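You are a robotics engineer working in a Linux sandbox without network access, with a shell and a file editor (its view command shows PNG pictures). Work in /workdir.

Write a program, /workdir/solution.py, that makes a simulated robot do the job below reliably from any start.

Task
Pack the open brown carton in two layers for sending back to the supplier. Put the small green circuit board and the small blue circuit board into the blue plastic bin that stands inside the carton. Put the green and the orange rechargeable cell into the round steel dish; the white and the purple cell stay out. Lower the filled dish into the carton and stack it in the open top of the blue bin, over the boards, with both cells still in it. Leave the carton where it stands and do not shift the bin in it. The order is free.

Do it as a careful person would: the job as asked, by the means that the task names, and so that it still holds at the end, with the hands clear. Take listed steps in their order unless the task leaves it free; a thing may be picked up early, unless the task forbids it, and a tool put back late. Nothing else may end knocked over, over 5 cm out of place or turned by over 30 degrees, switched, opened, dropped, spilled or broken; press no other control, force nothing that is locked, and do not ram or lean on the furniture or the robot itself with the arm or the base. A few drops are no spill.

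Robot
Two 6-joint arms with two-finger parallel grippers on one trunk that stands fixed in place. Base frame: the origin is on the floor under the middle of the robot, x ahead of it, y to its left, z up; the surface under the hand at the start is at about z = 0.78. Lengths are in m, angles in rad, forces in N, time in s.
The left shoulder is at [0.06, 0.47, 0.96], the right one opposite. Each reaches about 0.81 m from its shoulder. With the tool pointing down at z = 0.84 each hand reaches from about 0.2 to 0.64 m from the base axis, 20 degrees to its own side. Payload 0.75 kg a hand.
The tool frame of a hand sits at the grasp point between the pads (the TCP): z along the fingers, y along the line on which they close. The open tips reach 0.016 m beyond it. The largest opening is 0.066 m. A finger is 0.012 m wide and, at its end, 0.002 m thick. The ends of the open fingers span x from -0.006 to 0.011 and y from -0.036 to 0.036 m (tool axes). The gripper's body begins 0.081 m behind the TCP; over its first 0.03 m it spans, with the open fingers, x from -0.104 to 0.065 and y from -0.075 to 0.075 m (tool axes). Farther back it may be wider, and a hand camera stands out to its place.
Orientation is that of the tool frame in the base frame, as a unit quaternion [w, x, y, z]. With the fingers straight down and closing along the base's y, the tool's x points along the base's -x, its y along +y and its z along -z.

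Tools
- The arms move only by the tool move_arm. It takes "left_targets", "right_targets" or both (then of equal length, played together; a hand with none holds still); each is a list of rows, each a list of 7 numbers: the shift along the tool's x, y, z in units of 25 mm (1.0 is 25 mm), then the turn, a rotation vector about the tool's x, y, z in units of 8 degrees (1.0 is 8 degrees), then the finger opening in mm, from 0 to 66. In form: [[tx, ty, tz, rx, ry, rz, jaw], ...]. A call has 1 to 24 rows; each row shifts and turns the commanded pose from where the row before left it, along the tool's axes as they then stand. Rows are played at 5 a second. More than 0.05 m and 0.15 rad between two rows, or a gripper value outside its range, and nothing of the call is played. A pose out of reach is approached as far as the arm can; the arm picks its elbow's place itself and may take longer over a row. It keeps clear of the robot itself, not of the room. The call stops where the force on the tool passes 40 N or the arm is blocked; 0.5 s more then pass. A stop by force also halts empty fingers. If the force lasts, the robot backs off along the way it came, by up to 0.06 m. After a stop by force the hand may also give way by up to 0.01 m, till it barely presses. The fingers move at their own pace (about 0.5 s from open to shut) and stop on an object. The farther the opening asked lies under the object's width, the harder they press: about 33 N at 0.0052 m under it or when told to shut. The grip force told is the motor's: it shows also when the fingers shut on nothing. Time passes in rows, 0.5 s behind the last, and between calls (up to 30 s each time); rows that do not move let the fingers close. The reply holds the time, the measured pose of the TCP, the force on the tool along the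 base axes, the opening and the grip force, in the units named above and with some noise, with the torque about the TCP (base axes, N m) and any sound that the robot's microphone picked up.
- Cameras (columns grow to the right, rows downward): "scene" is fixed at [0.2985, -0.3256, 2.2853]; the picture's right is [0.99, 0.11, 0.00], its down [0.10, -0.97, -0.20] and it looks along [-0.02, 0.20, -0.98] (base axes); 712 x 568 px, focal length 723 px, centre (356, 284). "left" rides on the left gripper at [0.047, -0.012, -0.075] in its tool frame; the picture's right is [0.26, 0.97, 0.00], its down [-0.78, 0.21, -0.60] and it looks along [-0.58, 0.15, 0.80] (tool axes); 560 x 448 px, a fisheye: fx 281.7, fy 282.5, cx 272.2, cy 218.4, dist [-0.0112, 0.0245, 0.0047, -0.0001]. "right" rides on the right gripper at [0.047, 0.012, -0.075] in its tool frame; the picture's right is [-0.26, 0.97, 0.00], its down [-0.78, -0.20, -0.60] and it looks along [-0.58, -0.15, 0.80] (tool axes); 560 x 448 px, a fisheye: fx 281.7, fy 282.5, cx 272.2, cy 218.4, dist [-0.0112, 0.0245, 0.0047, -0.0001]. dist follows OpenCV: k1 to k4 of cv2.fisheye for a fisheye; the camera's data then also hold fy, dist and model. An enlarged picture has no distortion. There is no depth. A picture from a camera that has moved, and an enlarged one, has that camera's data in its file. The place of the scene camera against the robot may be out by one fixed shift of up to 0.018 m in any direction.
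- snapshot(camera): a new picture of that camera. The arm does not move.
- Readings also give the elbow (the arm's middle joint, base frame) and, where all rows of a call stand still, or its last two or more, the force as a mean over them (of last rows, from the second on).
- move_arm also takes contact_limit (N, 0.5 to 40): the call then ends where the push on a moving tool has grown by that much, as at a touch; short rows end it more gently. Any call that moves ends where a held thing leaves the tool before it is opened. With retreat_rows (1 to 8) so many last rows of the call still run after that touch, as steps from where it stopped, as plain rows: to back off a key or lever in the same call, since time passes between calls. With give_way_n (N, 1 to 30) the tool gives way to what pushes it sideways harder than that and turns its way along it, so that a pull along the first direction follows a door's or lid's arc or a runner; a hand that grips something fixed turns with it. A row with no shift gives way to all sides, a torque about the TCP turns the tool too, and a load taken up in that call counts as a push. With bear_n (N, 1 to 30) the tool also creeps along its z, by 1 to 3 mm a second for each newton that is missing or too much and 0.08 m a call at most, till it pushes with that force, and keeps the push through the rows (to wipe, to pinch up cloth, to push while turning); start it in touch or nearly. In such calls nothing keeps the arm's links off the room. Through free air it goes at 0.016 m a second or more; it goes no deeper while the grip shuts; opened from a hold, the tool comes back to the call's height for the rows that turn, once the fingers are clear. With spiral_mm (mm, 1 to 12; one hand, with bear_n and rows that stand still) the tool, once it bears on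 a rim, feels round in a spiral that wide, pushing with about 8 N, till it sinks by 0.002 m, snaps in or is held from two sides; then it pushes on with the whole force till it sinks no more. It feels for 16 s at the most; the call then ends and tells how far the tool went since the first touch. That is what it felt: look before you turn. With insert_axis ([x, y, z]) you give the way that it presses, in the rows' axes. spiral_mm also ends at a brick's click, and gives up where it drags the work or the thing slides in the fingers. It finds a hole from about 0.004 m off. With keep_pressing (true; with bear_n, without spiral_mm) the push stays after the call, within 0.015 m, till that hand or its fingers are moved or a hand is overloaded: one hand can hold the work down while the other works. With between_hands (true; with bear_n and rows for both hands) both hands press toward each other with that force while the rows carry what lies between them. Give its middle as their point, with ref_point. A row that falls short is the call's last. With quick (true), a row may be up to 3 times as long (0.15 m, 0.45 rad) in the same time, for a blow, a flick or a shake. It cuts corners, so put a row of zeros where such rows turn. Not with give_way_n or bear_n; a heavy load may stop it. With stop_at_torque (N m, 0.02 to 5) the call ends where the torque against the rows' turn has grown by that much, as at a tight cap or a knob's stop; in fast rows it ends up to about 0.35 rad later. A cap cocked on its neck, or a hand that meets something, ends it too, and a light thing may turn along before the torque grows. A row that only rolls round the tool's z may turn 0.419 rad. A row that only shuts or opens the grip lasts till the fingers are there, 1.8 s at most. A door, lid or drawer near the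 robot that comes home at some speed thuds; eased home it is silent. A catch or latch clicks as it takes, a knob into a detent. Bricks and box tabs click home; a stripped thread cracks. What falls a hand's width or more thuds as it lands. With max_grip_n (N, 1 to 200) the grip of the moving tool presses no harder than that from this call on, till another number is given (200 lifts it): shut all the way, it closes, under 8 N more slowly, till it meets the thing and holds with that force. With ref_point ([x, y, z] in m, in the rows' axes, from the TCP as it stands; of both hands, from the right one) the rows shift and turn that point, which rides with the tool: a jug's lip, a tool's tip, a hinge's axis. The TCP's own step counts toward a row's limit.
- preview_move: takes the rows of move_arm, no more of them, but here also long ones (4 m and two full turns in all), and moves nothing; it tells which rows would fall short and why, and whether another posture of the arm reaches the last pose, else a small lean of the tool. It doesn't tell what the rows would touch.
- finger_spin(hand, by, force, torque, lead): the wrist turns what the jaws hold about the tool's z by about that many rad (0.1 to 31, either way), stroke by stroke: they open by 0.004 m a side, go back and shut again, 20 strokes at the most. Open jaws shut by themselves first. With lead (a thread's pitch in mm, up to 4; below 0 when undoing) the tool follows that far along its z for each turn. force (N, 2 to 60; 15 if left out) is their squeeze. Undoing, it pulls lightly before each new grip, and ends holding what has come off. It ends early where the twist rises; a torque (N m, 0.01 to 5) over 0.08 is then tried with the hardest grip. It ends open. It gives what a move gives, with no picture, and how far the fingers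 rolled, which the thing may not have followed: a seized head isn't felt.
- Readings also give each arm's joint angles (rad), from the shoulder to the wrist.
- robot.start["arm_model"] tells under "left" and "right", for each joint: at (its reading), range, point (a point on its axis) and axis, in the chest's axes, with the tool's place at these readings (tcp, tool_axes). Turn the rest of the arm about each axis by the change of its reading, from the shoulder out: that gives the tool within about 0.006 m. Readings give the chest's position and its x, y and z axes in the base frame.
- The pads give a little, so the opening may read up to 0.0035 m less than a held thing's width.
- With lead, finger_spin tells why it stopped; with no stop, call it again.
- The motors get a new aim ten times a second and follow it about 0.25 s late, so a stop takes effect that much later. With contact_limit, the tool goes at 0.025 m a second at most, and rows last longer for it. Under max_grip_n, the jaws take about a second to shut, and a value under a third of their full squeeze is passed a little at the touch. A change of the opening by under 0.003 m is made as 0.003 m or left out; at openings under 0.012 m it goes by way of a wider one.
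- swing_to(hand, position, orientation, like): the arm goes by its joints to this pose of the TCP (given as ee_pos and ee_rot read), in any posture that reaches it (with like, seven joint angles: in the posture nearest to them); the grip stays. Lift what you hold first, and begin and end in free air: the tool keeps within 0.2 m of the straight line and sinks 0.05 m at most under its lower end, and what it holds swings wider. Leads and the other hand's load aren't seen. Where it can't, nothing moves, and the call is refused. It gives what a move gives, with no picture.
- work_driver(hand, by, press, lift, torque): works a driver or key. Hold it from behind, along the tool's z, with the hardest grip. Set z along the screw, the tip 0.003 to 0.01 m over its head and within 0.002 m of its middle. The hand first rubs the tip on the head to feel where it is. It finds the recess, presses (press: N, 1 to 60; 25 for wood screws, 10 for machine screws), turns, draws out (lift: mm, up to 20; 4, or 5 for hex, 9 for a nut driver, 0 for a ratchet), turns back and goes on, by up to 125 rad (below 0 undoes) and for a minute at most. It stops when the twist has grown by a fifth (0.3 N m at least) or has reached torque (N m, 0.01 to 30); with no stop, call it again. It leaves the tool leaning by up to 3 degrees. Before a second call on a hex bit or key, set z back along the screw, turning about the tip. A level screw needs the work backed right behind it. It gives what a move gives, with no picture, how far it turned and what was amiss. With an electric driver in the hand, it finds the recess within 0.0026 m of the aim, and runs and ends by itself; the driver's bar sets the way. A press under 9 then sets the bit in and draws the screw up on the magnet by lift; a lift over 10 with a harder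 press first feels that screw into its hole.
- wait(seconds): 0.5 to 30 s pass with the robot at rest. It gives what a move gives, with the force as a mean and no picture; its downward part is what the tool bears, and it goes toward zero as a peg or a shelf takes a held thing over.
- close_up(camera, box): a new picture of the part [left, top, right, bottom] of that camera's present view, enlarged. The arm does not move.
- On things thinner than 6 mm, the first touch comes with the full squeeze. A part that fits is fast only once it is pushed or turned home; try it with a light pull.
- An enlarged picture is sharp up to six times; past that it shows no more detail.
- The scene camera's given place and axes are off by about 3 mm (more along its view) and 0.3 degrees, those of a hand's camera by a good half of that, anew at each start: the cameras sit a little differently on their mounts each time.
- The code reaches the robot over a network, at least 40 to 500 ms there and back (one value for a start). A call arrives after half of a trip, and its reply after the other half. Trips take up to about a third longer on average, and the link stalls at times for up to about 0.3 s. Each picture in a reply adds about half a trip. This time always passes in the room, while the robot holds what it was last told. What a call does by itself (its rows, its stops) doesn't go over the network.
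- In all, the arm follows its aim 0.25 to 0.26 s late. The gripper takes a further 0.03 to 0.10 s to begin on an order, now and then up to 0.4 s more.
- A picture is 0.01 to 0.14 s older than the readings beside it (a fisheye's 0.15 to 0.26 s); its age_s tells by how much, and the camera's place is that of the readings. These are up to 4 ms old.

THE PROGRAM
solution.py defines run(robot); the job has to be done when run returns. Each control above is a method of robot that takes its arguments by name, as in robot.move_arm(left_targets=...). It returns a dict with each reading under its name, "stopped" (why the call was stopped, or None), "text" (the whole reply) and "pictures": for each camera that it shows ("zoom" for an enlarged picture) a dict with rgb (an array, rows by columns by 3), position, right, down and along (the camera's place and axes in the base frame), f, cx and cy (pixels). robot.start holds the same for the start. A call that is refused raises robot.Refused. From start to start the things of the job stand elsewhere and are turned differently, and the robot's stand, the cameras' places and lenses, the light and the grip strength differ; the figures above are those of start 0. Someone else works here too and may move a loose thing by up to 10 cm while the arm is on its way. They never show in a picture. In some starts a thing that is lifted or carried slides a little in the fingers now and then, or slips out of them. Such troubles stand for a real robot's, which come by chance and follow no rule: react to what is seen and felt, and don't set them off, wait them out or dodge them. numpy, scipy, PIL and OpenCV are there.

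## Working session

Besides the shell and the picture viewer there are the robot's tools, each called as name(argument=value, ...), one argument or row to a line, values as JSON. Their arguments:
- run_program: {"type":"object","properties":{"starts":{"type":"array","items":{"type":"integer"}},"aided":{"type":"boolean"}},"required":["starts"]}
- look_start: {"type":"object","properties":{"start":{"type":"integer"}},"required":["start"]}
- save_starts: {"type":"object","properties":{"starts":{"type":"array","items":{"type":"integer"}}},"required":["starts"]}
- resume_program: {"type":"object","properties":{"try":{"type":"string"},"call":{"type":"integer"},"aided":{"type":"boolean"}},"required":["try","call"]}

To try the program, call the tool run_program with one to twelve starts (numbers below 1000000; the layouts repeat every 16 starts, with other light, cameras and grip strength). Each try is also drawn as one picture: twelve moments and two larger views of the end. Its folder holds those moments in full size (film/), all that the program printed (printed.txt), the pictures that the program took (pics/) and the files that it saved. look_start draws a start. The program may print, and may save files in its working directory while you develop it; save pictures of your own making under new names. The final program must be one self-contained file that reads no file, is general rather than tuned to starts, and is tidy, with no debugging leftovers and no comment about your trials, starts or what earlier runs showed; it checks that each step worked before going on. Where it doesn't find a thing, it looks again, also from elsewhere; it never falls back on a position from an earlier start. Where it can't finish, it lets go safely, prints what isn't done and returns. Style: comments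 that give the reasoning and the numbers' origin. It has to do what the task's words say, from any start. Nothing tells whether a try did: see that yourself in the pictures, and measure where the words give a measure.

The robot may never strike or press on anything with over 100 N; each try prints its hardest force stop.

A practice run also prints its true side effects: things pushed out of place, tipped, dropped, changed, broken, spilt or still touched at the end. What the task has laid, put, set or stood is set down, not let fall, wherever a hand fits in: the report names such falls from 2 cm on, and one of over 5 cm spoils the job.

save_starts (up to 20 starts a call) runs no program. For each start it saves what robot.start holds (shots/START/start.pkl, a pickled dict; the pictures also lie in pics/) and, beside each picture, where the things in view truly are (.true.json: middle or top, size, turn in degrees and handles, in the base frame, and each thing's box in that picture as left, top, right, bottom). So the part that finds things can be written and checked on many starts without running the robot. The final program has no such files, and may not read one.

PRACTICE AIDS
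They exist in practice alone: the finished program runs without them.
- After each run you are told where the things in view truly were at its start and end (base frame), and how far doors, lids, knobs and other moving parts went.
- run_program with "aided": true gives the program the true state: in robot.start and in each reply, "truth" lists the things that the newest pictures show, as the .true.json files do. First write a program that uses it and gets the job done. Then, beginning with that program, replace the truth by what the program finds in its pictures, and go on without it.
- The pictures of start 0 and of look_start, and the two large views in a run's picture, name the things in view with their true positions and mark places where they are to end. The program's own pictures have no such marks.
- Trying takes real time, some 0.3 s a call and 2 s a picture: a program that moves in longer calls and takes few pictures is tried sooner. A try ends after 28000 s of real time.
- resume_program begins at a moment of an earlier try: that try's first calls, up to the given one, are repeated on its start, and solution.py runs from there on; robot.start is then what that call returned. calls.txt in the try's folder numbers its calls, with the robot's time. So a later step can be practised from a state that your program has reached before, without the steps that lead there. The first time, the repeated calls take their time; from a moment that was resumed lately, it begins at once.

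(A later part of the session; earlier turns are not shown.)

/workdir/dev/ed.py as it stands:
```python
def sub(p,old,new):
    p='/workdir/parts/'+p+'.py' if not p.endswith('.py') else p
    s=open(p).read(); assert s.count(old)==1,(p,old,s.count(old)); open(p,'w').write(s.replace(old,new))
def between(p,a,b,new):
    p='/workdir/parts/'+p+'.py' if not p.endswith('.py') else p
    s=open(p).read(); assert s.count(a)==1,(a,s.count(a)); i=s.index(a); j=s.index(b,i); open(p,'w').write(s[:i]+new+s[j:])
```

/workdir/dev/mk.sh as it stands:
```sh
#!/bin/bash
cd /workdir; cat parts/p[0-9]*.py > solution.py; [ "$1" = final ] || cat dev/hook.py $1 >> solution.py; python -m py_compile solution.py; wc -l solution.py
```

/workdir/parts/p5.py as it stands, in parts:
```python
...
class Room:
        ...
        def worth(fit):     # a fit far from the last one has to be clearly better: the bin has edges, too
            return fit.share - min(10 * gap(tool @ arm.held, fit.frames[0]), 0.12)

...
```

```bash
cd /workdir && sed -n 260,520p parts/p5.py; cat parts/p6.py
```

```text
            middle = np.clip(whole.pixels(around), size, whole.size - size)
            box = [int(edge) for edge in (*(middle - size), *(middle + size))]
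            picture = self.robot.close_up(camera="scene", box=box)["pictures"]["zoom"]
        view = View(picture, self.gains["scene"])
        return self.attach(view, view.frame, np.eye(36)[SCENE])

    def hand_view(self, arm):
        view = View(self.robot.snapshot(camera=arm.side)["pictures"][arm.side], self.gains[arm.side])
        camera = inverse(arm.read) @ view.frame
        fingers = [pose((0, side * arm.opening / 2, 0)) for side in FINGERS]
        if arm.mount is None and arm.load is None:
            # Grasps hang on where the camera sits against the fingers, and the picture shows that.
            outlines = [Part(Line(FINGER_OUTLINE * [1, side, 1], closed=False), "dark") for side in FINGERS]
            fit = Fit(view, outlines, lambda x: (nudged(camera, x), fingers), MOUNT_SPREAD, 0.06)
            arm.mount = fit.x if min(fit.found) > 0.8 else None
        view.frame = camera if arm.mount is None else nudged(camera, arm.mount)
        for solid, frame in zip(FINGERS.values(), fingers):
            view.cover(solid, frame, 4)
        rows, columns = np.indices(view.blind.shape)
        view.blind[np.hypot(columns - view.centre[0], rows - view.centre[1]) > 1.12 * view.focal[0]] = 1    # the lens's rim
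        view.frame = arm.read @ view.frame

        # What the joints' offsets don't explain is forgotten as the hand moves on.
        first = 12 * self.arms.index(arm)
        rest = slice(first + 6, first + 12)
        kept = np.ones(36)
        kept[rest] = 0.9 * np.exp(-gap(arm.last_look, arm.read) / 0.15)
        arm.last_look = arm.read
        self.state *= kept
        self.cov *= np.outer(kept, kept)
        self.cov[rest, rest] += np.diag((1 - kept[rest] ** 2) * REST_SPREAD ** 2)
        rates = np.zeros((6, 36))
        rates[:, first:first + 12] = np.hstack([arm.linkage(arm.read)[1], np.eye(6)])
        return self.attach(view, arm.read, rates)

    def learn(self, view, rates, fit):
        """Take a fit into the filter, if it is plausible. Its first numbers are the change of rates @ state."""
        prior, count = rates @ self.cov @ rates.T, len(rates)
        if fit.x[:count] @ np.linalg.solve(prior, fit.x[:count]) > 40:
            return False
        gain = self.cov @ rates.T @ np.linalg.inv(prior)
        self.state += gain @ fit.x[:count]
        self.cov += gain @ (fit.cov[:count, :count] - prior) @ gain.T
        view.frame = view.camera(0)
        return True

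    def sight_reach(self, view, distance):
        """The angle by which something at that distance may lie off its expected place in the view."""
        spread = np.sqrt(np.diag(view.rates @ self.cov @ view.rates.T))
        return 2.5 * np.hypot(spread[:3].max() / distance, spread[3:].max())

    # ------------ carton and bin

    def fit_boxes(self, view, reach):
        """Fit the carton's outline and the bin's rim. The bin's front is cut low, so its rim ends there."""
        def rim_in_sight(eye, points, frame):
            return self.sight("carton")(eye, points) & (place(inverse(frame), points)[:, 0] > -0.095)

        def build(x):
            return view.camera(x[:6]), self.boxes_at(self.state[BOXES] + x[6:])

        rates = np.vstack([view.rates, np.eye(36)[BOXES]])
        parts = [Part(CARTON_BODY, "orange"), Part(BIN_RIM, "blue", rim_in_sight)]
        return rates, Fit(view, parts, build, rates @ self.cov @ rates.T, reach)

    def see_boxes(self, view):
        """Correct the camera by the carton and the bin. Whether they were seen, and where they should be."""
        rates, fit = self.fit_boxes(view, min(self.sight_reach(view, 0.2) + 0.02, 0.2))
        return sum(fit.shown) > 20 and fit.share > 0.6 and self.learn(view, rates, fit)

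    def find_boxes(self, whole):
        """Find the carton by its brown rim round the blue bin, in the scene camera's picture."""
        surface = Surface(whole, *WORK_AREA, lambda eye, points: True)
        pattern = [(patch(0.06, 0.035, UP * 0.09), "blue", True), (edge_points([BIN_RIM], 0.01), "blue", True),
                   (edge_points([rectangle(*(CARTON - [CARD, CARD, 0]))], 0.01), "orange", True)]
        for frame in surface.best_places(*surface.colour_match(pattern, np.arange(-90, 90, 5) * DEG), 0.1, 0):
            self.state[BOXES] = [*frame[:2, 3], yaw_of(frame)] * 2
            self.cov[BOXES, :] = self.cov[:, BOXES] = 0
            self.cov[BOXES, BOXES] = np.diag(BOX_SPREAD ** 2)
            view = self.scene_view(whole, frame[:3, 3] + UP * 0.12, 0.2)
            rates, fit = self.fit_boxes(view, 0.02)
            if min(fit.found) > 0.6 and self.learn(view, rates, fit):
                whole.frame = whole.camera(0)
                return True
        return False

    # ------------ loose things

    def sight(self, spot, thing=None):
        """A test for which points at the spot an eye can see."""
        def in_sight(eye, points):
            if spot == "dish":
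                return seen_in_dish(eye, points, self.dish.frame) & self.sight(self.dish.spot, self.dish)(eye, points)
            if spot == "hand":
                return np.ones(points.shape[:-1], bool)
            if spot == "bench":
                seen = ~hidden_by([CARTON_BODY], self.carton, eye, points)
            else:
                seen = seen_in_box(eye, points, self.carton, *(CARTON - [CARD, CARD, 0]))
            if spot == "bin" and thing is not self.dish:
                seen &= seen_in_box(eye, points, self.bin, *BIN_TOP_INSIDE, BIN[2])
            if thing is not self.dish and self.dish.spot in ("bench", "bin"):
                seen &= ~hidden_by(self.dish.solids, self.dish.frame, eye, points)
            return seen
        return in_sight

    def support(self, spot, thing):
        """The frame of what the thing would lie on at the spot, and the half sizes of the area to search there."""
        if spot == "bench":
            return WORK_AREA
        if spot == "dish":
            return self.dish.frame @ pose(UP * DISH_FLOOR), (0.10, 0.10)
        return self.bin @ pose(UP * (DISH_SEAT if thing is self.dish else BIN_FLOOR)), (0.17, 0.13)

    def lies_in(self, spot, frame):
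        """Whether a thing's middle at that frame is within the spot's walls."""
        if spot == "dish":
            return np.linalg.norm(place(inverse(self.dish.frame), frame[:3, 3])[:2]) < DISH_FLOOR_RADIUS
        if spot == "bin":
            return outline_distance(place(inverse(self.bin), frame[:3, 3]), BIN_FLOOR_INSIDE) < 0
        return outline_distance(place(inverse(self.carton), frame[:3, 3]), CARTON) > 0

    def spots(self, thing):
        """Where the thing may be, the likeliest first."""
        spots = ["bench"] if thing.goal == "dish" and self.dish.spot in (None, "hand") else ["bench", thing.goal]
        return sorted(spots, key=lambda spot: spot != thing.spot)

    def carried(self, thing):
        return thing.spot == "hand" or (thing.spot == "dish" and self.dish.spot == "hand")

    def done(self, thing):
        if thing is not self.dish or thing.spot != "bin":
            return thing.spot == thing.goal
        # Seated, the dish hangs by its sloping wall on the bin's two long sides.
        seat = inverse(self.support("bin", thing)[0]) @ thing.frame
        return seat[2, 2] > np.cos(10 * DEG) and (np.abs(seat[:3, 3]) < [0.03, 0.012, 0.01]).all()

    def candidates(self, view, thing, spot, around=None):
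        frame, half = self.support(spot, thing)
        if around is not None and spot == "bench":
            frame, half = pose((*around[:2], BENCH)), (0.2, 0.2)    # it may have been moved by 0.1 m
        places = thing.places(Surface(view, frame, half, self.sight(spot, thing)), spot)
        return [frame for frame in places if self.lies_in(spot, frame)]

    def locate(self, view, thing, spot, around=None, learn=True):
        """Look for the thing at the spot; where it is found, note its frame. It helps to place the camera, too."""
        parts = thing.parts(self.sight(spot, thing), spot)
        own = LYING_SPREAD if thing is not self.dish else STANDING_SPREAD if spot == "bench" else HANGING_SPREAD
        spread = block_diag(view.rates @ self.cov @ view.rates.T * (1 if learn else 1e-6), np.diag(own ** 2))
        starts, fits = self.candidates(view, thing, spot, around), []
        if thing.spot == spot and learn:        # also as it was last, but lying flat
            support = self.support(spot, thing)[0]
            last = inverse(support) @ thing.frame
            starts.append(support @ flat_pose(*last[:2, 3], thing.rest, yaw_of(last) * (thing is not self.dish)))
        for frame in starts:
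            def build(x):
                return view.camera(x[:6]), [frame @ nudged(np.eye(4), x[6:])] * len(parts)

            fit = Fit(view, parts, build, spread, 0.008 / np.linalg.norm(frame[:3, 3] - view.frame[:3, 3]))
            if fit.share * sum(fit.shown) >= (11 if learn else 22):     # fewer edge points could be anything's
                fits.append(fit)
                if fit.share > 0.85:
                    break
        # On the white bench a coloured thing shows nearly all its outline; steel, the bin's shade and
        # the mirror images in the dish hide some of it.
        least = 0.5 if spot == "dish" else 0.75 if spot == "bench" and thing.colour else 0.6
        for fit in sorted(fits, key=lambda fit: -fit.share):
            if fit.share > least and (not learn or self.learn(view, view.rates, fit)):
                self.note(thing, spot, fit.frames[0])
                return True
        return False

    def note(self, thing, spot, frame):
        for cell in self.cells:
            if thing is self.dish and cell.spot == "dish":
                cell.frame = frame @ inverse(thing.frame) @ cell.frame
        thing.spot, thing.frame = spot, frame

    def see_load(self, view, arm):
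        """Measure how the thing hangs in the hand, and then mark it as in the way. Whether it was seen."""
        parts = arm.load.parts(self.sight("hand"), "hand")
        tool, gripped = arm.tool, inverse(arm.grip @ PADS)

        def worth(fit):     # a fit far from the last one has to be clearly better: the bin has edges, too
            return fit.share - min(10 * gap(tool @ arm.held, fit.frames[0]), 0.12)

        fits = []
        for aside, down, swing in SLIDES:
            start = arm.slide + [aside, 0, down, 0, swing, 0]
            slid = start * [1, 0, 1, 0, 1, 0] * (np.abs(start) > arm.load.give)     # less than that is scatter

            def build(x):
                return view.frame, [tool @ nudged(PADS, slid + x) @ gripped] * len(parts)

            fits.append(Fit(view, parts, build, arm.load.give, 0.045, start - slid))
            if fits[-1].share > 0.9:
                break
        fit = max(fits, key=worth)
        seen = sum(fit.shown) >= 12 and fit.share > 0.55
        if seen:
            arm.held = inverse(tool) @ fit.frames[0]
        for solid in arm.load.solids:
            view.cover(solid, tool @ arm.held, 6)
        return seen

    # ------------ room for the hand

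    def map_clutter(self, whole):
        """Guess where other things stand: what is dark or strongly coloured on the white bench and not ours.
        One picture gives no heights, so a thing is taken to be as tall as it is wide, twice over."""
        def not_ours(eye, points):
            return ~np.any([hidden_by(solids, frame, eye, points, 0.008) for solids, frame in
                            [([CARTON_BODY], self.carton)] + [(t.solids, t.frame) for t in self.things if t.spot]], 0)

        hsv, seen = Surface(whole, WORK_AREA[0], np.add(WORK_AREA[1], 0.1), not_ours).layer(whole.hsv, 0)
        taken = seen & ((hsv[..., 2] < 0.4 * np.percentile(hsv[..., 2], 80)) | (hsv[..., 1] > 0.45))
        depth = GRID * cv2.distanceTransform(taken.astype(np.uint8), cv2.DIST_L2, 5)
        self.clutter = [(4 * radius, GRID * cv2.distanceTransform((depth < radius).astype(np.uint8), cv2.DIST_L2, 5) - radius)
                        for radius in (0.006, 0.012, 0.022, 0.04)]

    def clutter_distance(self, points):
        cells = np.rint((points[..., :2] - WORK_AREA[0][:2, 3] + np.add(WORK_AREA[1], 0.1)) / GRID).astype(int)
        cells = np.clip(cells, 0, np.array(self.clutter[0][1].shape) - 1)
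        return np.min([np.maximum(away[cells[..., 0], cells[..., 1]], points[..., 2] - BENCH - height)
                       for height, away in self.clutter], 0).min(-1)

    def clearance(self, points, tcp, ignore=()):
        """For each set of points, its least distance from carton, bin and things. A box that the TCP is
        over counts as solid outside its opening, any other as solid all through: thin walls are easily missed."""
        local = place(inverse(self.carton), points)
        inside = outline_distance(place(inverse(self.carton), tcp), CARTON)[:, None] < 0
        out = outline_distance(local, CARTON)
        least = corner_distance(np.where(inside, -out - CARD, out), local[..., 2] - CARTON[2]).min(-1)
        if inside.any() and "bin" not in ignore:
            local = place(inverse(self.bin), points)
            half = BIN_FLOOR_INSIDE + np.clip(local[..., 2:] / BIN[2], 0, 1) * (BIN_TOP_INSIDE - BIN_FLOOR_INSIDE)
            to_bin = corner_distance(-outline_distance(local, half), local[..., 2] - BIN[2]).min(-1)
            least = np.where(inside[:, 0], np.minimum(least, to_bin), least)
        for thing in self.things:
            if self.carried(thing) or thing.spot is None or thing in ignore or np.linalg.norm(tcp - thing.frame[:3, 3], axis=1).min() > 0.25:
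                continue
            local = place(inverse(thing.frame), points)
            if thing is self.dish:
                over = np.linalg.norm(place(inverse(thing.frame), tcp)[:, None, :2], axis=-1) < DISH_RIM
                least = np.minimum(least, thing.distance(local, over).min(-1))
            else:
                least = np.minimum(least, thing.distance(local).min(-1))
        return least


# ---------------------------------------------------------------- plans

# The arm keeps clear of the robot's stand by itself, and then falls short. By preview_move, it does
# so where the hand's body, or the TCP, is both behind this x and below this z.
STAND_BODY, STAND_TCP = (0.16, 0.905), (0.205, 0.85)


def cheapest(cost, ranges):
    """The row of numbers within the ranges that costs least: the best of many tries, each bettered in ever smaller steps."""
    low, high = np.array(ranges, float).T
    random = np.random.default_rng(0)
    tries = random.uniform(low, high, (250 * len(low), len(low)))
    costs = cost(tries)
    keep = np.argsort(costs)[:20]
    best, least = tries[keep], costs[keep]
    for step in np.geomspace(0.15, 0.01, 4 * len(low)):
        steps = random.normal(0, step, (len(best), 10, len(low))) * (random.random((len(best), 10, len(low))) < 0.6)
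        tries = np.clip(best[:, None] + steps * (high - low), low, high - 1e-9)
        costs = cost(tries.reshape(-1, len(low))).reshape(len(best), -1)
        better = costs.min(1) < least
        best[better], least[better] = tries[better, costs.argmin(1)[better]], costs.min(1)[better]
        keep = np.argsort(least)[:max(5, len(best) - 1)]
        best, least = best[keep], least[keep]
    return best[:1]


class Planner:
    """Chooses grasps, places and ways that leave the hand the most room."""

    def __init__(self, room):
        self.room = room

    def clearances(self, arm, tools, openings, ignore=()):
        """For each pose, the distance of hand and load from what is known, and from the guessed clutter."""
        room, tcp = self.room, tools[:, :3, 3]
        body = place(tools, HAND_POINTS)
        points = np.concatenate([body, place(tools, finger_points(openings))], 1)
        known = np.minimum(room.clearance(points, tcp, ignore), body[..., 2].min(1) - BENCH)
        if arm.load is not None:
            load = place(tools @ arm.held, arm.load.points)
            known = np.minimum(known, room.clearance(load, tcp, ("bin",) if arm.load is room.dish else ()))
            points = np.concatenate([points, load], 1)
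        return known, room.clutter_distance(points[:, ::3])

    def pose_cost(self, arm, tools, openings, ignore=()):
        """About 1 for a clearance of 9 mm, which is three times the error with which a hand gets to a pose,
        and steeply more under 4 mm."""
        known, guessed = self.clearances(arm, tools, openings, ignore)
        strain = arm.strain(tools)
        body, tcp = place(tools, HAND_POINTS), tools[:, :3, 3]
        stand = np.minimum(corner_distance(body[..., 0] - STAND_BODY[0], body[..., 2] - STAND_BODY[1]).min(-1),
                           corner_distance(tcp[:, 0] - STAND_TCP[0], tcp[:, 2] - STAND_TCP[1]))
        return ((np.maximum(0.015 - known, 0) / 0.006) ** 2 + np.maximum(0.004 - known, 0) / 0.0004
                + np.clip((0.01 - guessed) / 0.015, 0, 1.5) + np.clip((0.012 - stand) / 0.005, 0, 8)
                + (np.maximum(strain + 0.2, 0) / 0.2) ** 2 + 20 * (strain > 0) + 0.1 * np.abs(arm.linkage(tools)[0][:, 5]))

    def check(self, arm, tool, opening, ignore, what):
        if self.clearances(arm, tool[None], opening, ignore)[0][0] < 0.002 or arm.strain(tool) > 0:
            raise Setback(f"the {arm.side} hand has no room or reach to {what}")

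    def grasp(self, arm, thing):
        """The best tool pose in the thing's frame, and the opening to come with."""
        def cost(numbers):
            grips, openings, dislike = thing.grips(numbers)
            return dislike + self.pose_cost(arm, thing.frame @ grips, openings, [thing])

        grips, openings, _ = thing.grips(cheapest(cost, thing.grip_range))
        self.check(arm, thing.frame @ grips[0], openings[0], [thing], f"take the {thing.name}")
        return grips[0], openings[0]

    def rest(self, arm, spot, opening):
        """The best pose for the load in the frame of what it is to rest on."""
        thing, support = arm.load, self.room.support(spot, arm.load)[0]

        def cost(numbers):
            rests, dislike = thing.rests(numbers)
            return dislike + self.pose_cost(arm, support @ rests @ inverse(arm.held), opening)

        rest = thing.rests(cheapest(cost, thing.rest_range))[0][0]
        self.check(arm, support @ rest @ inverse(arm.held), opening, (), f"set the {thing.name} down")
        return rest

    def way(self, arm, goal, step, ignore=()):
        """Poses that lead to the goal: straight, or up, across and down, no higher than is needed to keep clear."""
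        start, options = arm.tool, []
        for height in BENCH + np.array([0, 0.08, 0.12, 0.16, 0.20, 0.23, 0.25, 0.27]):
            stops = [start] + [shifted(end, UP * max(height - end[2, 3], 0)) for end in (start, goal)] + [goal]
            legs = [arm.between(first, second, 0.01) for first, second in zip(stops, stops[1:]) if gap(first, second) > 1e-6]
            path = arm.within_reach(np.concatenate([start[None]] + legs))
            known, guessed = self.clearances(arm, path, arm.jaw, ignore)
            tight = min(known[0], known[-1], 0.008) - 0.003 - known.min()
            cost = (np.maximum(0.02 - known, 0) ** 2 + 0.3 * np.clip(0.02 - guessed, 0, 0.02) ** 2).sum() + 2e-5 * len(path)
            options.append((max(tight, 0), cost, len(options), stops))
        tight, _, _, stops = min(options)
        if tight > 0.002:
            raise Setback(f"the {arm.side} hand has no clear way")
        legs = [arm.between(first, second, step) for first, second in zip(stops, stops[1:]) if gap(first, second) > 1e-6]
        return arm.within_reach(np.concatenate(legs or [goal[None]]))
```

```bash
cd /workdir && cat parts/p7.py; cat dev/sum.sh; cat dev/regl.py; ls runs | tail -30
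```

```text
# ---------------------------------------------------------------- the job

TRIES = 8       # so many goes at one thing, and it is given up
# A load crosses the carton's rim so high that it still clears it if it slides to the fingertips or swings down on the way.
OVER_CARTON = BENCH + CARTON[2] + 0.045


class Job:
    def __init__(self, robot):
        self.room = Room(robot)
        self.planner = Planner(self.room)
        self.calibrated = set()

    # ------------ moving

    def go(self, arm, path):
        """Follow the path; whether it ran to its end."""
        stopped = arm.follow(path)
        if arm.load is not None and (arm.opening < 0.5 * arm.width or "left the tool" in (stopped or "")):
            thing, arm.load = arm.load, None
            self.room.note(thing, None, arm.tool @ arm.held)
            raise Setback(f"the {thing.name} slipped out of the fingers")
        return not stopped

    def creep(self, arm, path):
        """Follow a path of 5 mm rows, four at a time, till the tool falls behind; whether it got through.
        The force reading is no help: friction shifts it by 20 to 50 N whenever a joint turns round. But the
        arm yields a millimetre to about 1.3 N, so such a stretch presses with little more than 25 N."""
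        for stretch in np.array_split(path, (len(path) + 3) // 4):
            ahead = unit(stretch[-1, :3, 3] - arm.tool[:3, 3])
            if not self.go(arm, stretch):
                return False
            if (stretch[-1, :3, 3] - arm.tool[:3, 3]) @ ahead > 0.012:
                arm.ease(stretch[-1])
                return False
        return True

    def travel(self, arm, goal, gently=False, ignore=()):
        """The dish is carried slowly, since its cells roll. Five rows are played a second."""
        pace = 0.005 if gently else 0.03 if arm.load is None else 0.012 if arm.load is self.room.dish else 0.02
        if not (self.creep if gently else self.go)(arm, self.planner.way(arm, goal, pace, ignore)):
            raise Setback(f"the {arm.side} hand is blocked")

    def park_pose(self, arm):
        """High and beyond its shoulder, where the arm hides nothing of the job from the scene camera."""
        return pose(arm.shoulder + [0.19, 0.09 * np.sign(arm.shoulder[1]), 0.12], DOWN)

    def park(self, arm):
        if gap(arm.tool, self.park_pose(arm)) > 0.05:
            self.travel(arm, self.park_pose(arm))

    @staticmethod
    def above(arm, goal, height, lead_in=0.0):
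        """The pose that far short of the goal: back along the fingers by up to `lead_in`, the rest straight up."""
        back = min(height, lead_in)
        return arm.within_reach(shifted(goal, (height - back) * UP - back * goal[:3, 2])[None])[0]

    # ------------ looking

    def look(self, arm, things=()):
        """Take a picture with the hand's camera, and bring up to date the hand's place, its load and the things."""
        room = self.room
        view = room.hand_view(arm)
        view.load_seen = arm.load is not None and room.see_load(view, arm)
        view.boxes_seen = room.see_boxes(view)
        view.seen = [thing for thing in things if room.locate(view, thing, thing.spot, thing.frame[:3, 3])]
        return view

    def calibrate(self, arm):
        """Look at the carton from three postures: that tells the joints' offsets, and ties the hand to the scene camera."""
        if arm in self.calibrated:
            return
        towards = unit((self.room.carton[:3, 3] - arm.shoulder) * [1, 1, 0])
        bearing, seen = np.arctan2(towards[1], towards[0]), 0
        for aside, back, pitch in ((0.0, 0.22, 0.0), (-0.7, 0.20, 0.25), (0.7, 0.18, -0.15), (0.3, 0.15, 0.0), (-0.3, 0.15, 0.1)):
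            position = self.room.carton[:3, 3] - back * heading(bearing + aside) + UP * (CARTON[2] + 0.08)
            self.travel(arm, self.above(arm, pose(position, tool_axes(bearing + aside, pitch)), 0))
            seen += self.look(arm).boxes_seen
            if seen == 3:
                break
        if seen < 2:
            raise Setback(f"the {arm.side} hand's camera does not make out the carton")
        self.calibrated.add(arm)

    def find(self, whole, thing):
        """Search the scene camera's picture for the thing, and make sure on an enlarged one. The dish is always
        enlarged, since its glare can wash out the cells in the whole picture."""
        room = self.room
        return any(room.locate(room.scene_view(whole, frame[:3, 3], 0.11), thing, spot, frame[:3, 3], learn=False)
                   for spot in room.spots(thing)
                   for frame in ([room.dish.frame] if spot == "dish" else room.candidates(whole, thing, spot)))

    def survey(self):
        """With the arms out of the way, see where everything is now."""
        room = self.room
        for arm in room.arms:
            self.park(arm)
        whole = room.scene_view()
        if not room.clutter or min(room.fit_boxes(whole, 0.006)[1].found) < 0.5:
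            if not room.find_boxes(whole):
                raise Setback("the carton is not to be seen")
        things = [thing for thing in [room.dish] + room.cells + room.boards if not room.carried(thing)]
        for thing in things:
            if thing.spot == "dish" and room.dish.spot is None:
                thing.spot = None
            elif not self.find(whole, thing) and not (thing in room.boards and thing.spot == "bin"):
                thing.spot = None       # but a board in the bin may lie in the shade, behind a wall or under the dish
        room.map_clutter(whole)
        for thing in things:
            if thing.spot is None and thing.tries < TRIES:
                self.search(thing)

    def search(self, thing):
        """Look for a thing that the scene camera doesn't show with the hands' cameras:
        where it was last, in the carton and about the bench."""
        room = self.room
        last = (room.carton if thing.frame is None else thing.frame)[:3, 3]
        for arm in sorted(room.arms, key=lambda arm: (arm.load is not None, np.linalg.norm(arm.shoulder - last))):
            if arm.load is None:
                arm.jaw = WIDE_OPEN     # else the fingers hide most of the view
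            self.calibrate(arm)
            around = [arm.shoulder + 0.28 * heading(-np.sign(arm.shoulder[1]) * angle * DEG) for angle in (50, 25, 0, -25)]
            for point in [last, room.carton[:3, 3]] + around:
                way = (point - arm.shoulder) * [1, 1, 0]
                bearing, out = np.arctan2(way[1], way[0]), np.clip(np.linalg.norm(way) - 0.04, 0.26, 0.52)
                position = (arm.shoulder + out * heading(bearing)) * [1, 1, 0] + UP * (BENCH + CARTON[2] + 0.06)
                self.travel(arm, self.above(arm, pose(position, tool_axes(bearing)), 0))
                view = self.look(arm, [room.dish] if thing.goal == "dish" and room.dish.spot in ("bench", "bin") else [])
                if any(room.locate(view, thing, spot, position) for spot in room.spots(thing)):
                    return self.park(arm)
            self.park(arm)

    # ------------ taking and leaving

    def approach(self, arm, plan, look, heights, lead_in=0.0, ignore=()):
        """Close in on a pose by stages, with a look at each. plan() gives a function that tells the pose by what
        was last seen; if that has moved much, someone has moved the thing or the load has slid, and it is planned anew."""
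        aim, stage = None, 0
        for _ in range(12):
            if aim is None:
                aim = plan()
                planned, stage = aim(), 0
            goal = self.above(arm, aim(), heights[stage], lead_in)
            self.travel(arm, goal, gently=stage > 0, ignore=ignore if stage > 0 else ())
            look(stage)
            if gap(planned, aim()) > 0.015:
                aim = None
            elif stage < len(heights) - 1:
                stage += 1
            elif np.linalg.norm(change_between(arm.tool, self.above(arm, aim(), heights[stage], lead_in))[:2]) < 0.005:
                return aim()
        raise Setback(f"the {arm.side} hand does not get to its place")

    def lower(self, arm, goal, lead_in=0.0):
        """The last stretch; gives how far the tool stays from the goal. It is lined up 1 cm short, and after that
        only the height is made good, since the fingers may be touching. A tool that is too low is left so."""
        free = all(self.creep(arm, arm.between(arm.tool, stop, 0.005)) for stop in (self.above(arm, goal, 0.01, lead_in), goal))
        for _ in range(2):
            high = arm.tool[2, 3] - goal[2, 3]
            if not free or high < 0.002:
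                break
            down = shifted(arm.tool, -high * UP)
            free = self.go(arm, down[None])
            if free and arm.tool[2, 3] - goal[2, 3] > 0.8 * high:       # it stands on something
                arm.ease(down)
                break
        return gap(arm.tool, shifted(goal, UP * min(arm.tool[2, 3] - goal[2, 3], 0)))

    def take(self, arm, thing):
        room = self.room
        others = [room.dish] if thing.spot == "dish" else []
        inside = [cell for cell in room.cells if thing is room.dish and cell.spot == "dish"]

        def plan():
            arm.grip, arm.jaw = self.planner.grasp(arm, thing)
            return lambda: thing.frame @ arm.grip

        def look(stage):
            if thing not in self.look(arm, others + [thing] + inside).seen:
                raise Setback(f"the {thing.name} is not where it was")

        goal = self.approach(arm, plan, look, (0.09, max(0.03, thing.lead_in)), thing.lead_in, [thing])
        if self.lower(arm, goal, thing.lead_in) > 0.005:
            raise Setback(f"the fingers do not get down to the {thing.name}")
        arm.set_jaw(0)
        if arm.opening < thing.least_width:
            raise Setback(f"the fingers missed the {thing.name}")
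        arm.load, arm.held, arm.width, arm.taken = thing, inverse(arm.tool) @ thing.frame, arm.opening, (thing.spot, arm.tool)
        thing.spot = "hand"
        self.go(arm, arm.between(arm.tool, self.above(arm, arm.tool, 0.03), 0.005))
        self.check_hold(arm)

    def check_hold(self, arm):
        """Look at the load. If it has slid or swung by more than three times the scatter of a grasp, it is put back to
        be taken anew. So is one that the camera can't make out, unless that goes on: then the opening is trusted."""
        thing, seen = arm.load, self.look(arm).load_seen
        loose = arm.slide[2] > 0.007 or np.linalg.norm(arm.slide[3:]) > 12 * DEG
        if loose if seen else thing.tries <= TRIES // 2:
            self.put_back(arm)
            raise Setback(f"the {thing.name} does not hang in the hand as it should")

    def leave(self, arm, spot):
        room, thing = self.room, arm.load
        if spot == "bin":       # a load that has swung down would catch on the carton's rim
            short = OVER_CARTON - place(arm.tool @ arm.held, thing.points)[:, 2].min()
            self.travel(arm, self.above(arm, arm.tool, max(short, 0)))
            self.check_hold(arm)

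        def plan():
            rest = self.planner.rest(arm, spot, self.release_opening(arm))
            return lambda: room.support(spot, thing)[0] @ rest @ inverse(arm.held)

        def look(stage):
            there = [other for other in room.things if other.spot == spot and thing is not room.dish]
            view = self.look(arm, [room.dish] * (spot == "dish") + there)
            if stage == 0 and not (room.dish in view.seen if spot == "dish" else view.boxes_seen):
                raise Setback(f"the {spot} is not where it was")

        over_carton = OVER_CARTON - room.support(spot, thing)[0][2, 3]
        heights = (0.08, 0.025) if spot == "dish" else (over_carton, 0.025) if thing is room.dish else (over_carton, 0.09, 0.025)
        goal = self.approach(arm, plan, look, heights)
        if self.lower(arm, goal) > 0.008:
            raise Setback(f"the {thing.name} does not get down to its place")
        self.let_go(arm, spot)
        self.travel(arm, self.above(arm, goal, 0.09 if spot == "dish" or thing is room.dish else 0.12, thing.lead_in))
        if thing not in self.look(arm, [room.dish, thing] if spot == "dish" else [thing]).seen:
            raise Setback(f"the {thing.name} is not seen in the {spot}")

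    @staticmethod
    def release_opening(arm):
        """The pads give by 3.5 mm, so this frees the thing by nearly 4 mm a side."""
        return min(arm.opening + 0.011, WIDE_OPEN)

    def let_go(self, arm, spot):
        thing, arm.load = arm.load, None
        self.room.note(thing, spot, arm.tool @ arm.held)
        arm.set_jaw(self.release_opening(arm))
        self.go(arm, arm.between(arm.tool, self.above(arm, arm.tool, 0.035, thing.lead_in), 0.005))

    def put_back(self, arm):
        """Set the load down where it was taken from."""
        spot, tool = arm.taken
        self.travel(arm, self.above(arm, tool, 0.05))
        self.lower(arm, tool)
        self.let_go(arm, spot)

    # ------------ the whole

    def move(self, thing):
        """Bring the thing to its goal, with the nearer hand or the one that already holds it."""
        room = self.room
        for needed in [thing] + [room.dish] * (thing.goal == "dish"):
            if needed.spot is None:
                raise Setback(f"the {needed.name} is not to be seen")
        arm = min(room.arms, key=lambda arm: (arm.load is not thing, np.linalg.norm(arm.shoulder - thing.frame[:3, 3])))
        if arm not in self.calibrated:
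            self.calibrate(arm)
            self.survey()       # the scene camera's place is now known better
            return self.move(thing)
        if arm.load is None:
            self.take(arm, thing)
        self.leave(arm, thing.goal)

    def pack(self):
        """Boards, cells, dish; the dish only when all else is done, since it closes the bin."""
        room = self.room
        for arm in room.arms:       # the hands start well above everything
            arm.follow(arm.between(arm.tool, self.park_pose(arm), 0.03))
        failed_surveys = 0
        while failed_surveys < TRIES:
            thing = None
            try:
                self.survey()
                waiting = [thing for thing in room.things if not room.done(thing)]
                ready = [thing for thing in waiting if thing.tries < TRIES and (thing is not room.dish or len(waiting) == 1)]
                if not ready:
                    break
                thing = min(ready, key=lambda thing: thing.spot != "hand")
                thing.tries += 1
                self.move(thing)
            except Setback as setback:
                print("Setback:", setback)
                failed_surveys += thing is None
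                self.recover(keep=thing is not None and thing.tries % 2 == 1 and thing.tries < TRIES)
        for thing in room.things:
            if not room.done(thing):
                print(f"Not done: the {thing.name} is not in its place in the {thing.goal}.")

    def recover(self, keep):
        """Free the hands and lift them. A load may be kept for a second go at setting it down."""
        for arm in self.room.arms:
            try:
                if arm.load is None and arm.jaw == 0:
                    arm.set_jaw(self.release_opening(arm))
                if arm.load is not None and not keep:
                    self.put_back(arm)
                self.park(arm)
            except Setback as setback:
                print("Setback:", setback)
                arm.follow(arm.between(arm.tool, self.above(arm, arm.tool, 0.03), 0.005))


def run(robot):
    Job(robot).pack()
#!/bin/bash
# brief log of a run
grep -e PRINT -e STOPPED -e lowered -e " plan " -e jaw -e ease -e creep -e False -e Error -e " load " $1/log.txt | grep -v "boxes False" | cut -c1-${2:-175}
exec(open('/workdir/dev/rs.py').read())
import re,collections,multiprocessing as mp
def one(run):
    R=Run(run); out=[]
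    for l in open('/workdir/runs/%s/log.txt'%run):
        m=re.match(r"\s*[\d.]+ #(\d+)   load (True|False)",l)
        if not m or int(m[1]) not in R.S: continue
        i=int(m[1])
        for fake in (0,0.008,0.015):
            v=R.at(i); arm=R.arm; t=R.truth(arm.load.name)
            if arm.grip is None: continue
            if fake and (arm.load.name!='dish' and fake>0.01): continue
            arm.held=shifted(arm.held,-fake*UP); arm.grip=inverse(shifted(inverse(arm.grip),-fake*UP))
            fits.clear(); t0=time.process_time(); ok=R.room.see_load(v,arm); dt=time.process_time()-t0; f=arm.tool@arm.held
            c=place(f,UP*{'d':.021,'b':.011,'c':0}[arm.load.name.split()[-1][0]]); ax=abs(f[2,0]) if 'cell' in arm.load.name else None
            et=0 if ax is not None else tilt(f)-t['tilt']
            out.append((run,i,arm.load.name.split()[-1],fake,ok,(c[2]-t['centre'][2])*1000,et,max(x.share for x,_,_ in fits),dt,gap(arm.held,inverse(arm.grip))*1000))
    return out
if __name__=='__main__':
    cv2.setNumThreads(1)
    runs=[r.split('/')[-2] for a in sys.argv[1:] for r in sorted(glob.glob('/workdir/runs/%s*/states.pkl'%a))]
    with mp.Pool() as p: O=sum(p.map(one,runs),[])
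    pickle.dump(O,open('/tmp/regl.pkl','wb')); S=collections.defaultdict(list)
    for o in O: S[(o[2],o[3])].append(o)
    for k in sorted(S):
        L=S[k]; f=lambda o:'%s#%d(%.2f %.0f %.0f)'%(o[0].replace('_start','/'),o[1],o[7],o[5],o[6]); ok=[o for o in L if o[4]]
        bad=[o for o in ok if abs(o[5])>5 or abs(o[6])>5]
        print(k,'%d/%d'%(len(ok),len(L)),'z %.1f+-%.1f tilt +-%.1f cpu %.2f/%.2f'%(np.mean([o[5] for o in ok]),np.std([o[5] for o in ok]),np.std([o[6] for o in ok]),np.mean([o[8] for o in L]),max(o[8] for o in L)),'gap',np.percentile([o[9] for o in ok],[5,50,95,100]),'\n   lost',[f(o) for o in L if not o[4]][:5],'\n   bad',len(bad),[f(o) for o in bad][:6])
013_start0
014_start0
014_start13
015_start1
015_start3
015_start4
015_start6
016_start3
017_start1
017_start11
017_start15
017_start7
017_start8
017_start9
018_start10
018_start12
018_start14
018_start18
018_start21
018_start29
019_start14
020_start12
021_start12
022_start14
023_start14
023_start19
023_start22
023_start30
023_start35
023_start46
```

```bash
cd /workdir && sed -i 's/t\.slide/t.lead_in/g' dev/t2.py && python - <<'E'
exec(open('dev/ed.py').read())
sub('p5',"seen = sum(fit.shown) >= 12 and fit.share > 0.55","seen = sum(fit.shown) >= 12 and worth(fit) > 0.55")
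E
dev/mk.sh; head -20 dev/t1.py; python dev/t2.py 0 10 13 2>&1 | cut -c1-330
```

```text
1620 solution.py
exec(open('/workdir/dev/lib.py').read())
class Fake:
    def __init__(s,start): s.start=start; s.pic=start['pictures']
    def snapshot(s,camera): return {'pictures':{camera:s.pic[camera]}}
    def close_up(s,camera,box):
        p=dict(s.pic[camera]); k=712/(box[2]-box[0]); M=np.array([[k,0,-box[0]*k],[0,k,-box[1]*k]])
        p['rgb']=cv2.warpAffine(p['rgb'],M,(712,568),flags=cv2.INTER_CUBIC); p['f']*=k; p['cx']=(p['cx']-box[0])*k; p['cy']=(p['cy']-box[1])*k
        return {'pictures':{'zoom':p}}
def err(a,b,n):
    e=change_between(b,a); y=e[5]/DEG
    if 'cell' in n: y=(y+90)%180-90
    return '%s(%.0f %.0f %.0f)'%(''.join(w[0] for w in n.split()),e[0]*1000,e[1]*1000,0 if n=='dish' else y)
if __name__=='__main__':
  for st in (2,5,13):
    log=pickle.load(open(f'/workdir/runs/007_start{st}/log.pkl','rb')); S=log[0][1]; T=true_frames(S['truth']); R=Fake(S); room=Room(R)
    sc=[r for t,r in log if t=='show'][0]; true_frames(sc['truth'],T); R.pic=sc['pictures']
    t0=time.time(); whole=room.scene_view(); ok=room.find_boxes(whole); print(st,ok,err(room.carton,T['carton'],'carton'),err(room.bin,T['bin'],'bin'),time.time()-t0)
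    for th in room.things[::-1]:
        t0=time.time(); c=room.candidates(whole,th,'bench'); ok=False
        for f in c:
0
   green board [337.2 361.  806. ] yaw 86 lean 0 op 43 c 51 s -0.31 78@1075 61@886 | [311.2 -33.  830.5] yaw -0 lean 14 c 5 s -0.42 rest [-47.4 -13.   13.3] 14 16@1028 8@1019 0.8s
   blue board [355.6 256.2 806. ] yaw 66 lean 0 op 43 c 82 s -0.41 78@1075 82@886 | [374.5  32.  831.7] yaw -177 lean 15 c 6 s -0.10 rest [54.9 14.9 14.7] 15 19@1029 8@1019 0.7s
   green cell [ 428.8 -318.2  797. ] yaw 108 lean 0 op 34 c 40 s -0.45 79@1075 52@877 | [ 274.3 -310.6  812. ] yaw 36 lean 0 c 37 s -0.29 rest [-0.  0.  8.] 0 18@892 47@883 0.6s
   orange cell [ 442.1 -440.4  797. ] yaw -59 lean 0 op 34 c 82 s -0.42 79@1074 102@877 | [ 294.7 -337.8  812. ] yaw 37 lean 0 c 9 s -0.29 rest [27.9 19.6  8. ] 0 29@892 24@883 0.6s
   dish [ 272.6 -244.   810.8] yaw 2 lean 21 op 26 c 32 s -0.66 20@1075 20@889 | [283.  -41.2 918.3] yaw 128 lean 15 c 8 s -0.62 rest [-3.  -3.1  6.8] 6 21@1050 24@1020 0.9s
10
   green board [287.3 291.8 806. ] yaw -96 lean 0 op 43 c 20 s -0.29 43@1075 20@886 | [422.9  80.8 830.8] yaw -178 lean 13 c 6 s -0.17 rest [51.  13.  12.9] 13 20@1028 9@1018 0.8s
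   blue board [483.9 338.4 806. ] yaw 62 lean 0 op 43 c 96 s -0.57 78@1075 113@886 | [362.8  19.5 832.1] yaw 3 lean 12 c 6 s -0.50 rest [-43.4 -11.   13.5] 12 27@1029 11@1020 0.9s
   green cell [ 459.8 -167.   797. ] yaw -93 lean 0 op 34 c 22 s -0.46 47@1076 34@877 | [ 325.7 -180.   812. ] yaw 49 lean 0 c 22 s -0.48 rest [-0. -0.  8.] 0 32@892 22@883 0.8s
   orange cell [ 448.8 -323.2  797. ] yaw -18 lean 0 op 34 c 64 s -0.49 79@1075 82@877 | [ 351.2 -202.2  812. ] yaw 49 lean 0 c 9 s -0.49 rest [-24.8  23.1   8. ] 0 29@892 24@883 0.7s
   dish [ 385.8 -154.4  810.8] yaw -62 lean 21 op 26 c 15 s -0.39 14@1076 10@889 | [332.5   9.  918.5] yaw 128 lean 15 c 8 s -0.48 rest [-3.4 -3.1  6.8] 6 11@1050 24@1020 1.0s
13
   green board [277.6 382.5 806. ] yaw -5 lean 0 op 43 c 80 s -0.17 78@1073 88@886 | [316.2  67.  830.5] yaw 3 lean 15 c 5 s -0.48 rest [-43.8 -14.6  13.3] 15 24@1027 8@1019 0.7s
   blue board [414.1 375.6 806. ] yaw -22 lean 0 op 43 c 93 s -0.42 78@1074 93@886 | [377.8 129.6 834.7] yaw -176 lean 14 c 7 s -0.56 rest [58.7 11.5 18.5] 14 22@1032 11@1022 0.7s
   green cell [427.2 -47.8 796.1] yaw -95 lean 26 op 66 c 14 s -0.34 22@1077 14@876 | [ 329.5 -228.9  811.1] yaw 53 lean 26 c 13 s -0.60 rest [-5.   3.7  8. ] 0 16@891 35@882 0.8s
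   orange cell [ 458.8 -254.4  797. ] yaw -20 lean 0 op 34 c 32 s -0.57 67@1075 41@877 | [ 349.4 -208.4  812. ] yaw -36 lean 0 c 12 s -0.48 rest [ 25.2 -17.7   8. ] 0 29@892 27@883 0.6s
   dish [ 327.3 -300.   810.8] yaw -4 lean 21 op 26 c 26 s -0.20 58@1074 45@889 | [288.5  52.6 918.7] yaw -52 lean 15 c 8 s -0.33 rest [-2.3 -3.3  7.1] 6 22@1030 24@1020 0.8s
```

```bash
cd /workdir && python dev/regl.py 017 018 023 2>&1 | cut -c1-300
```

```text
('board', 0) 172/173 z 0.4+-0.9 tilt +-0.8 cpu 0.08/0.30 gap [ 0.6  1.6  4.1 49.6] 
   lost ['017/11#96(0.60 -5 1)'] 
   bad 0 []
('board', 0.008) 173/173 z 0.7+-1.2 tilt +-1.0 cpu 0.08/0.30 gap [ 6.   7.3  9.9 52.7] 
   lost [] 
   bad 3 ['017/15#105(0.72 8 0)', '017/7#77(0.90 5 0)', '023/46#49(0.90 -5 9)']
('cell', 0) 110/111 z 0.7+-1.0 tilt +-0.0 cpu 0.03/0.17 gap [0.9 1.8 3.2 6.9] 
   lost ['017/8#128(0.59 -1 0)'] 
   bad 0 []
('cell', 0.008) 110/111 z 1.6+-1.2 tilt +-0.0 cpu 0.03/0.17 gap [ 5.2  6.6  8.9 13.1] 
   lost ['017/8#128(0.58 7 0)'] 
   bad 1 ['017/8#161(1.00 5 0)']
('dish', 0) 56/57 z 0.3+-1.7 tilt +-0.7 cpu 0.15/0.23 gap [ 2.8  4.6 11.1 18.3] 
   lost ['023/35#224(0.50 22 -2)'] 
   bad 0 []
('dish', 0.008) 53/57 z 1.1+-1.8 tilt +-0.8 cpu 0.15/0.23 gap [ 5.5  8.5 13.6 15.8] 
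   lost ['017/7#198(0.52 20 -5)', '017/7#203(0.55 21 -6)', '023/35#221(0.64 24 -2)', '023/35#224(0.66 29 -2)'] 
   bad 1 ['017/8#192(0.74 8 1)']
('dish', 0.015) 55/57 z 2.3+-7.3 tilt +-0.9 cpu 0.15/0.23 gap [11.5 14.8 19.8 23.4] 
   lost ['017/7#198(0.51 27 -5)', '017/7#203(0.49 28 -6)'] 
   bad 3 ['017/8#192(0.79 8 1)', '023/35#221(0.69 37 2)', '023/35#224(0.68 40 -3)']
```

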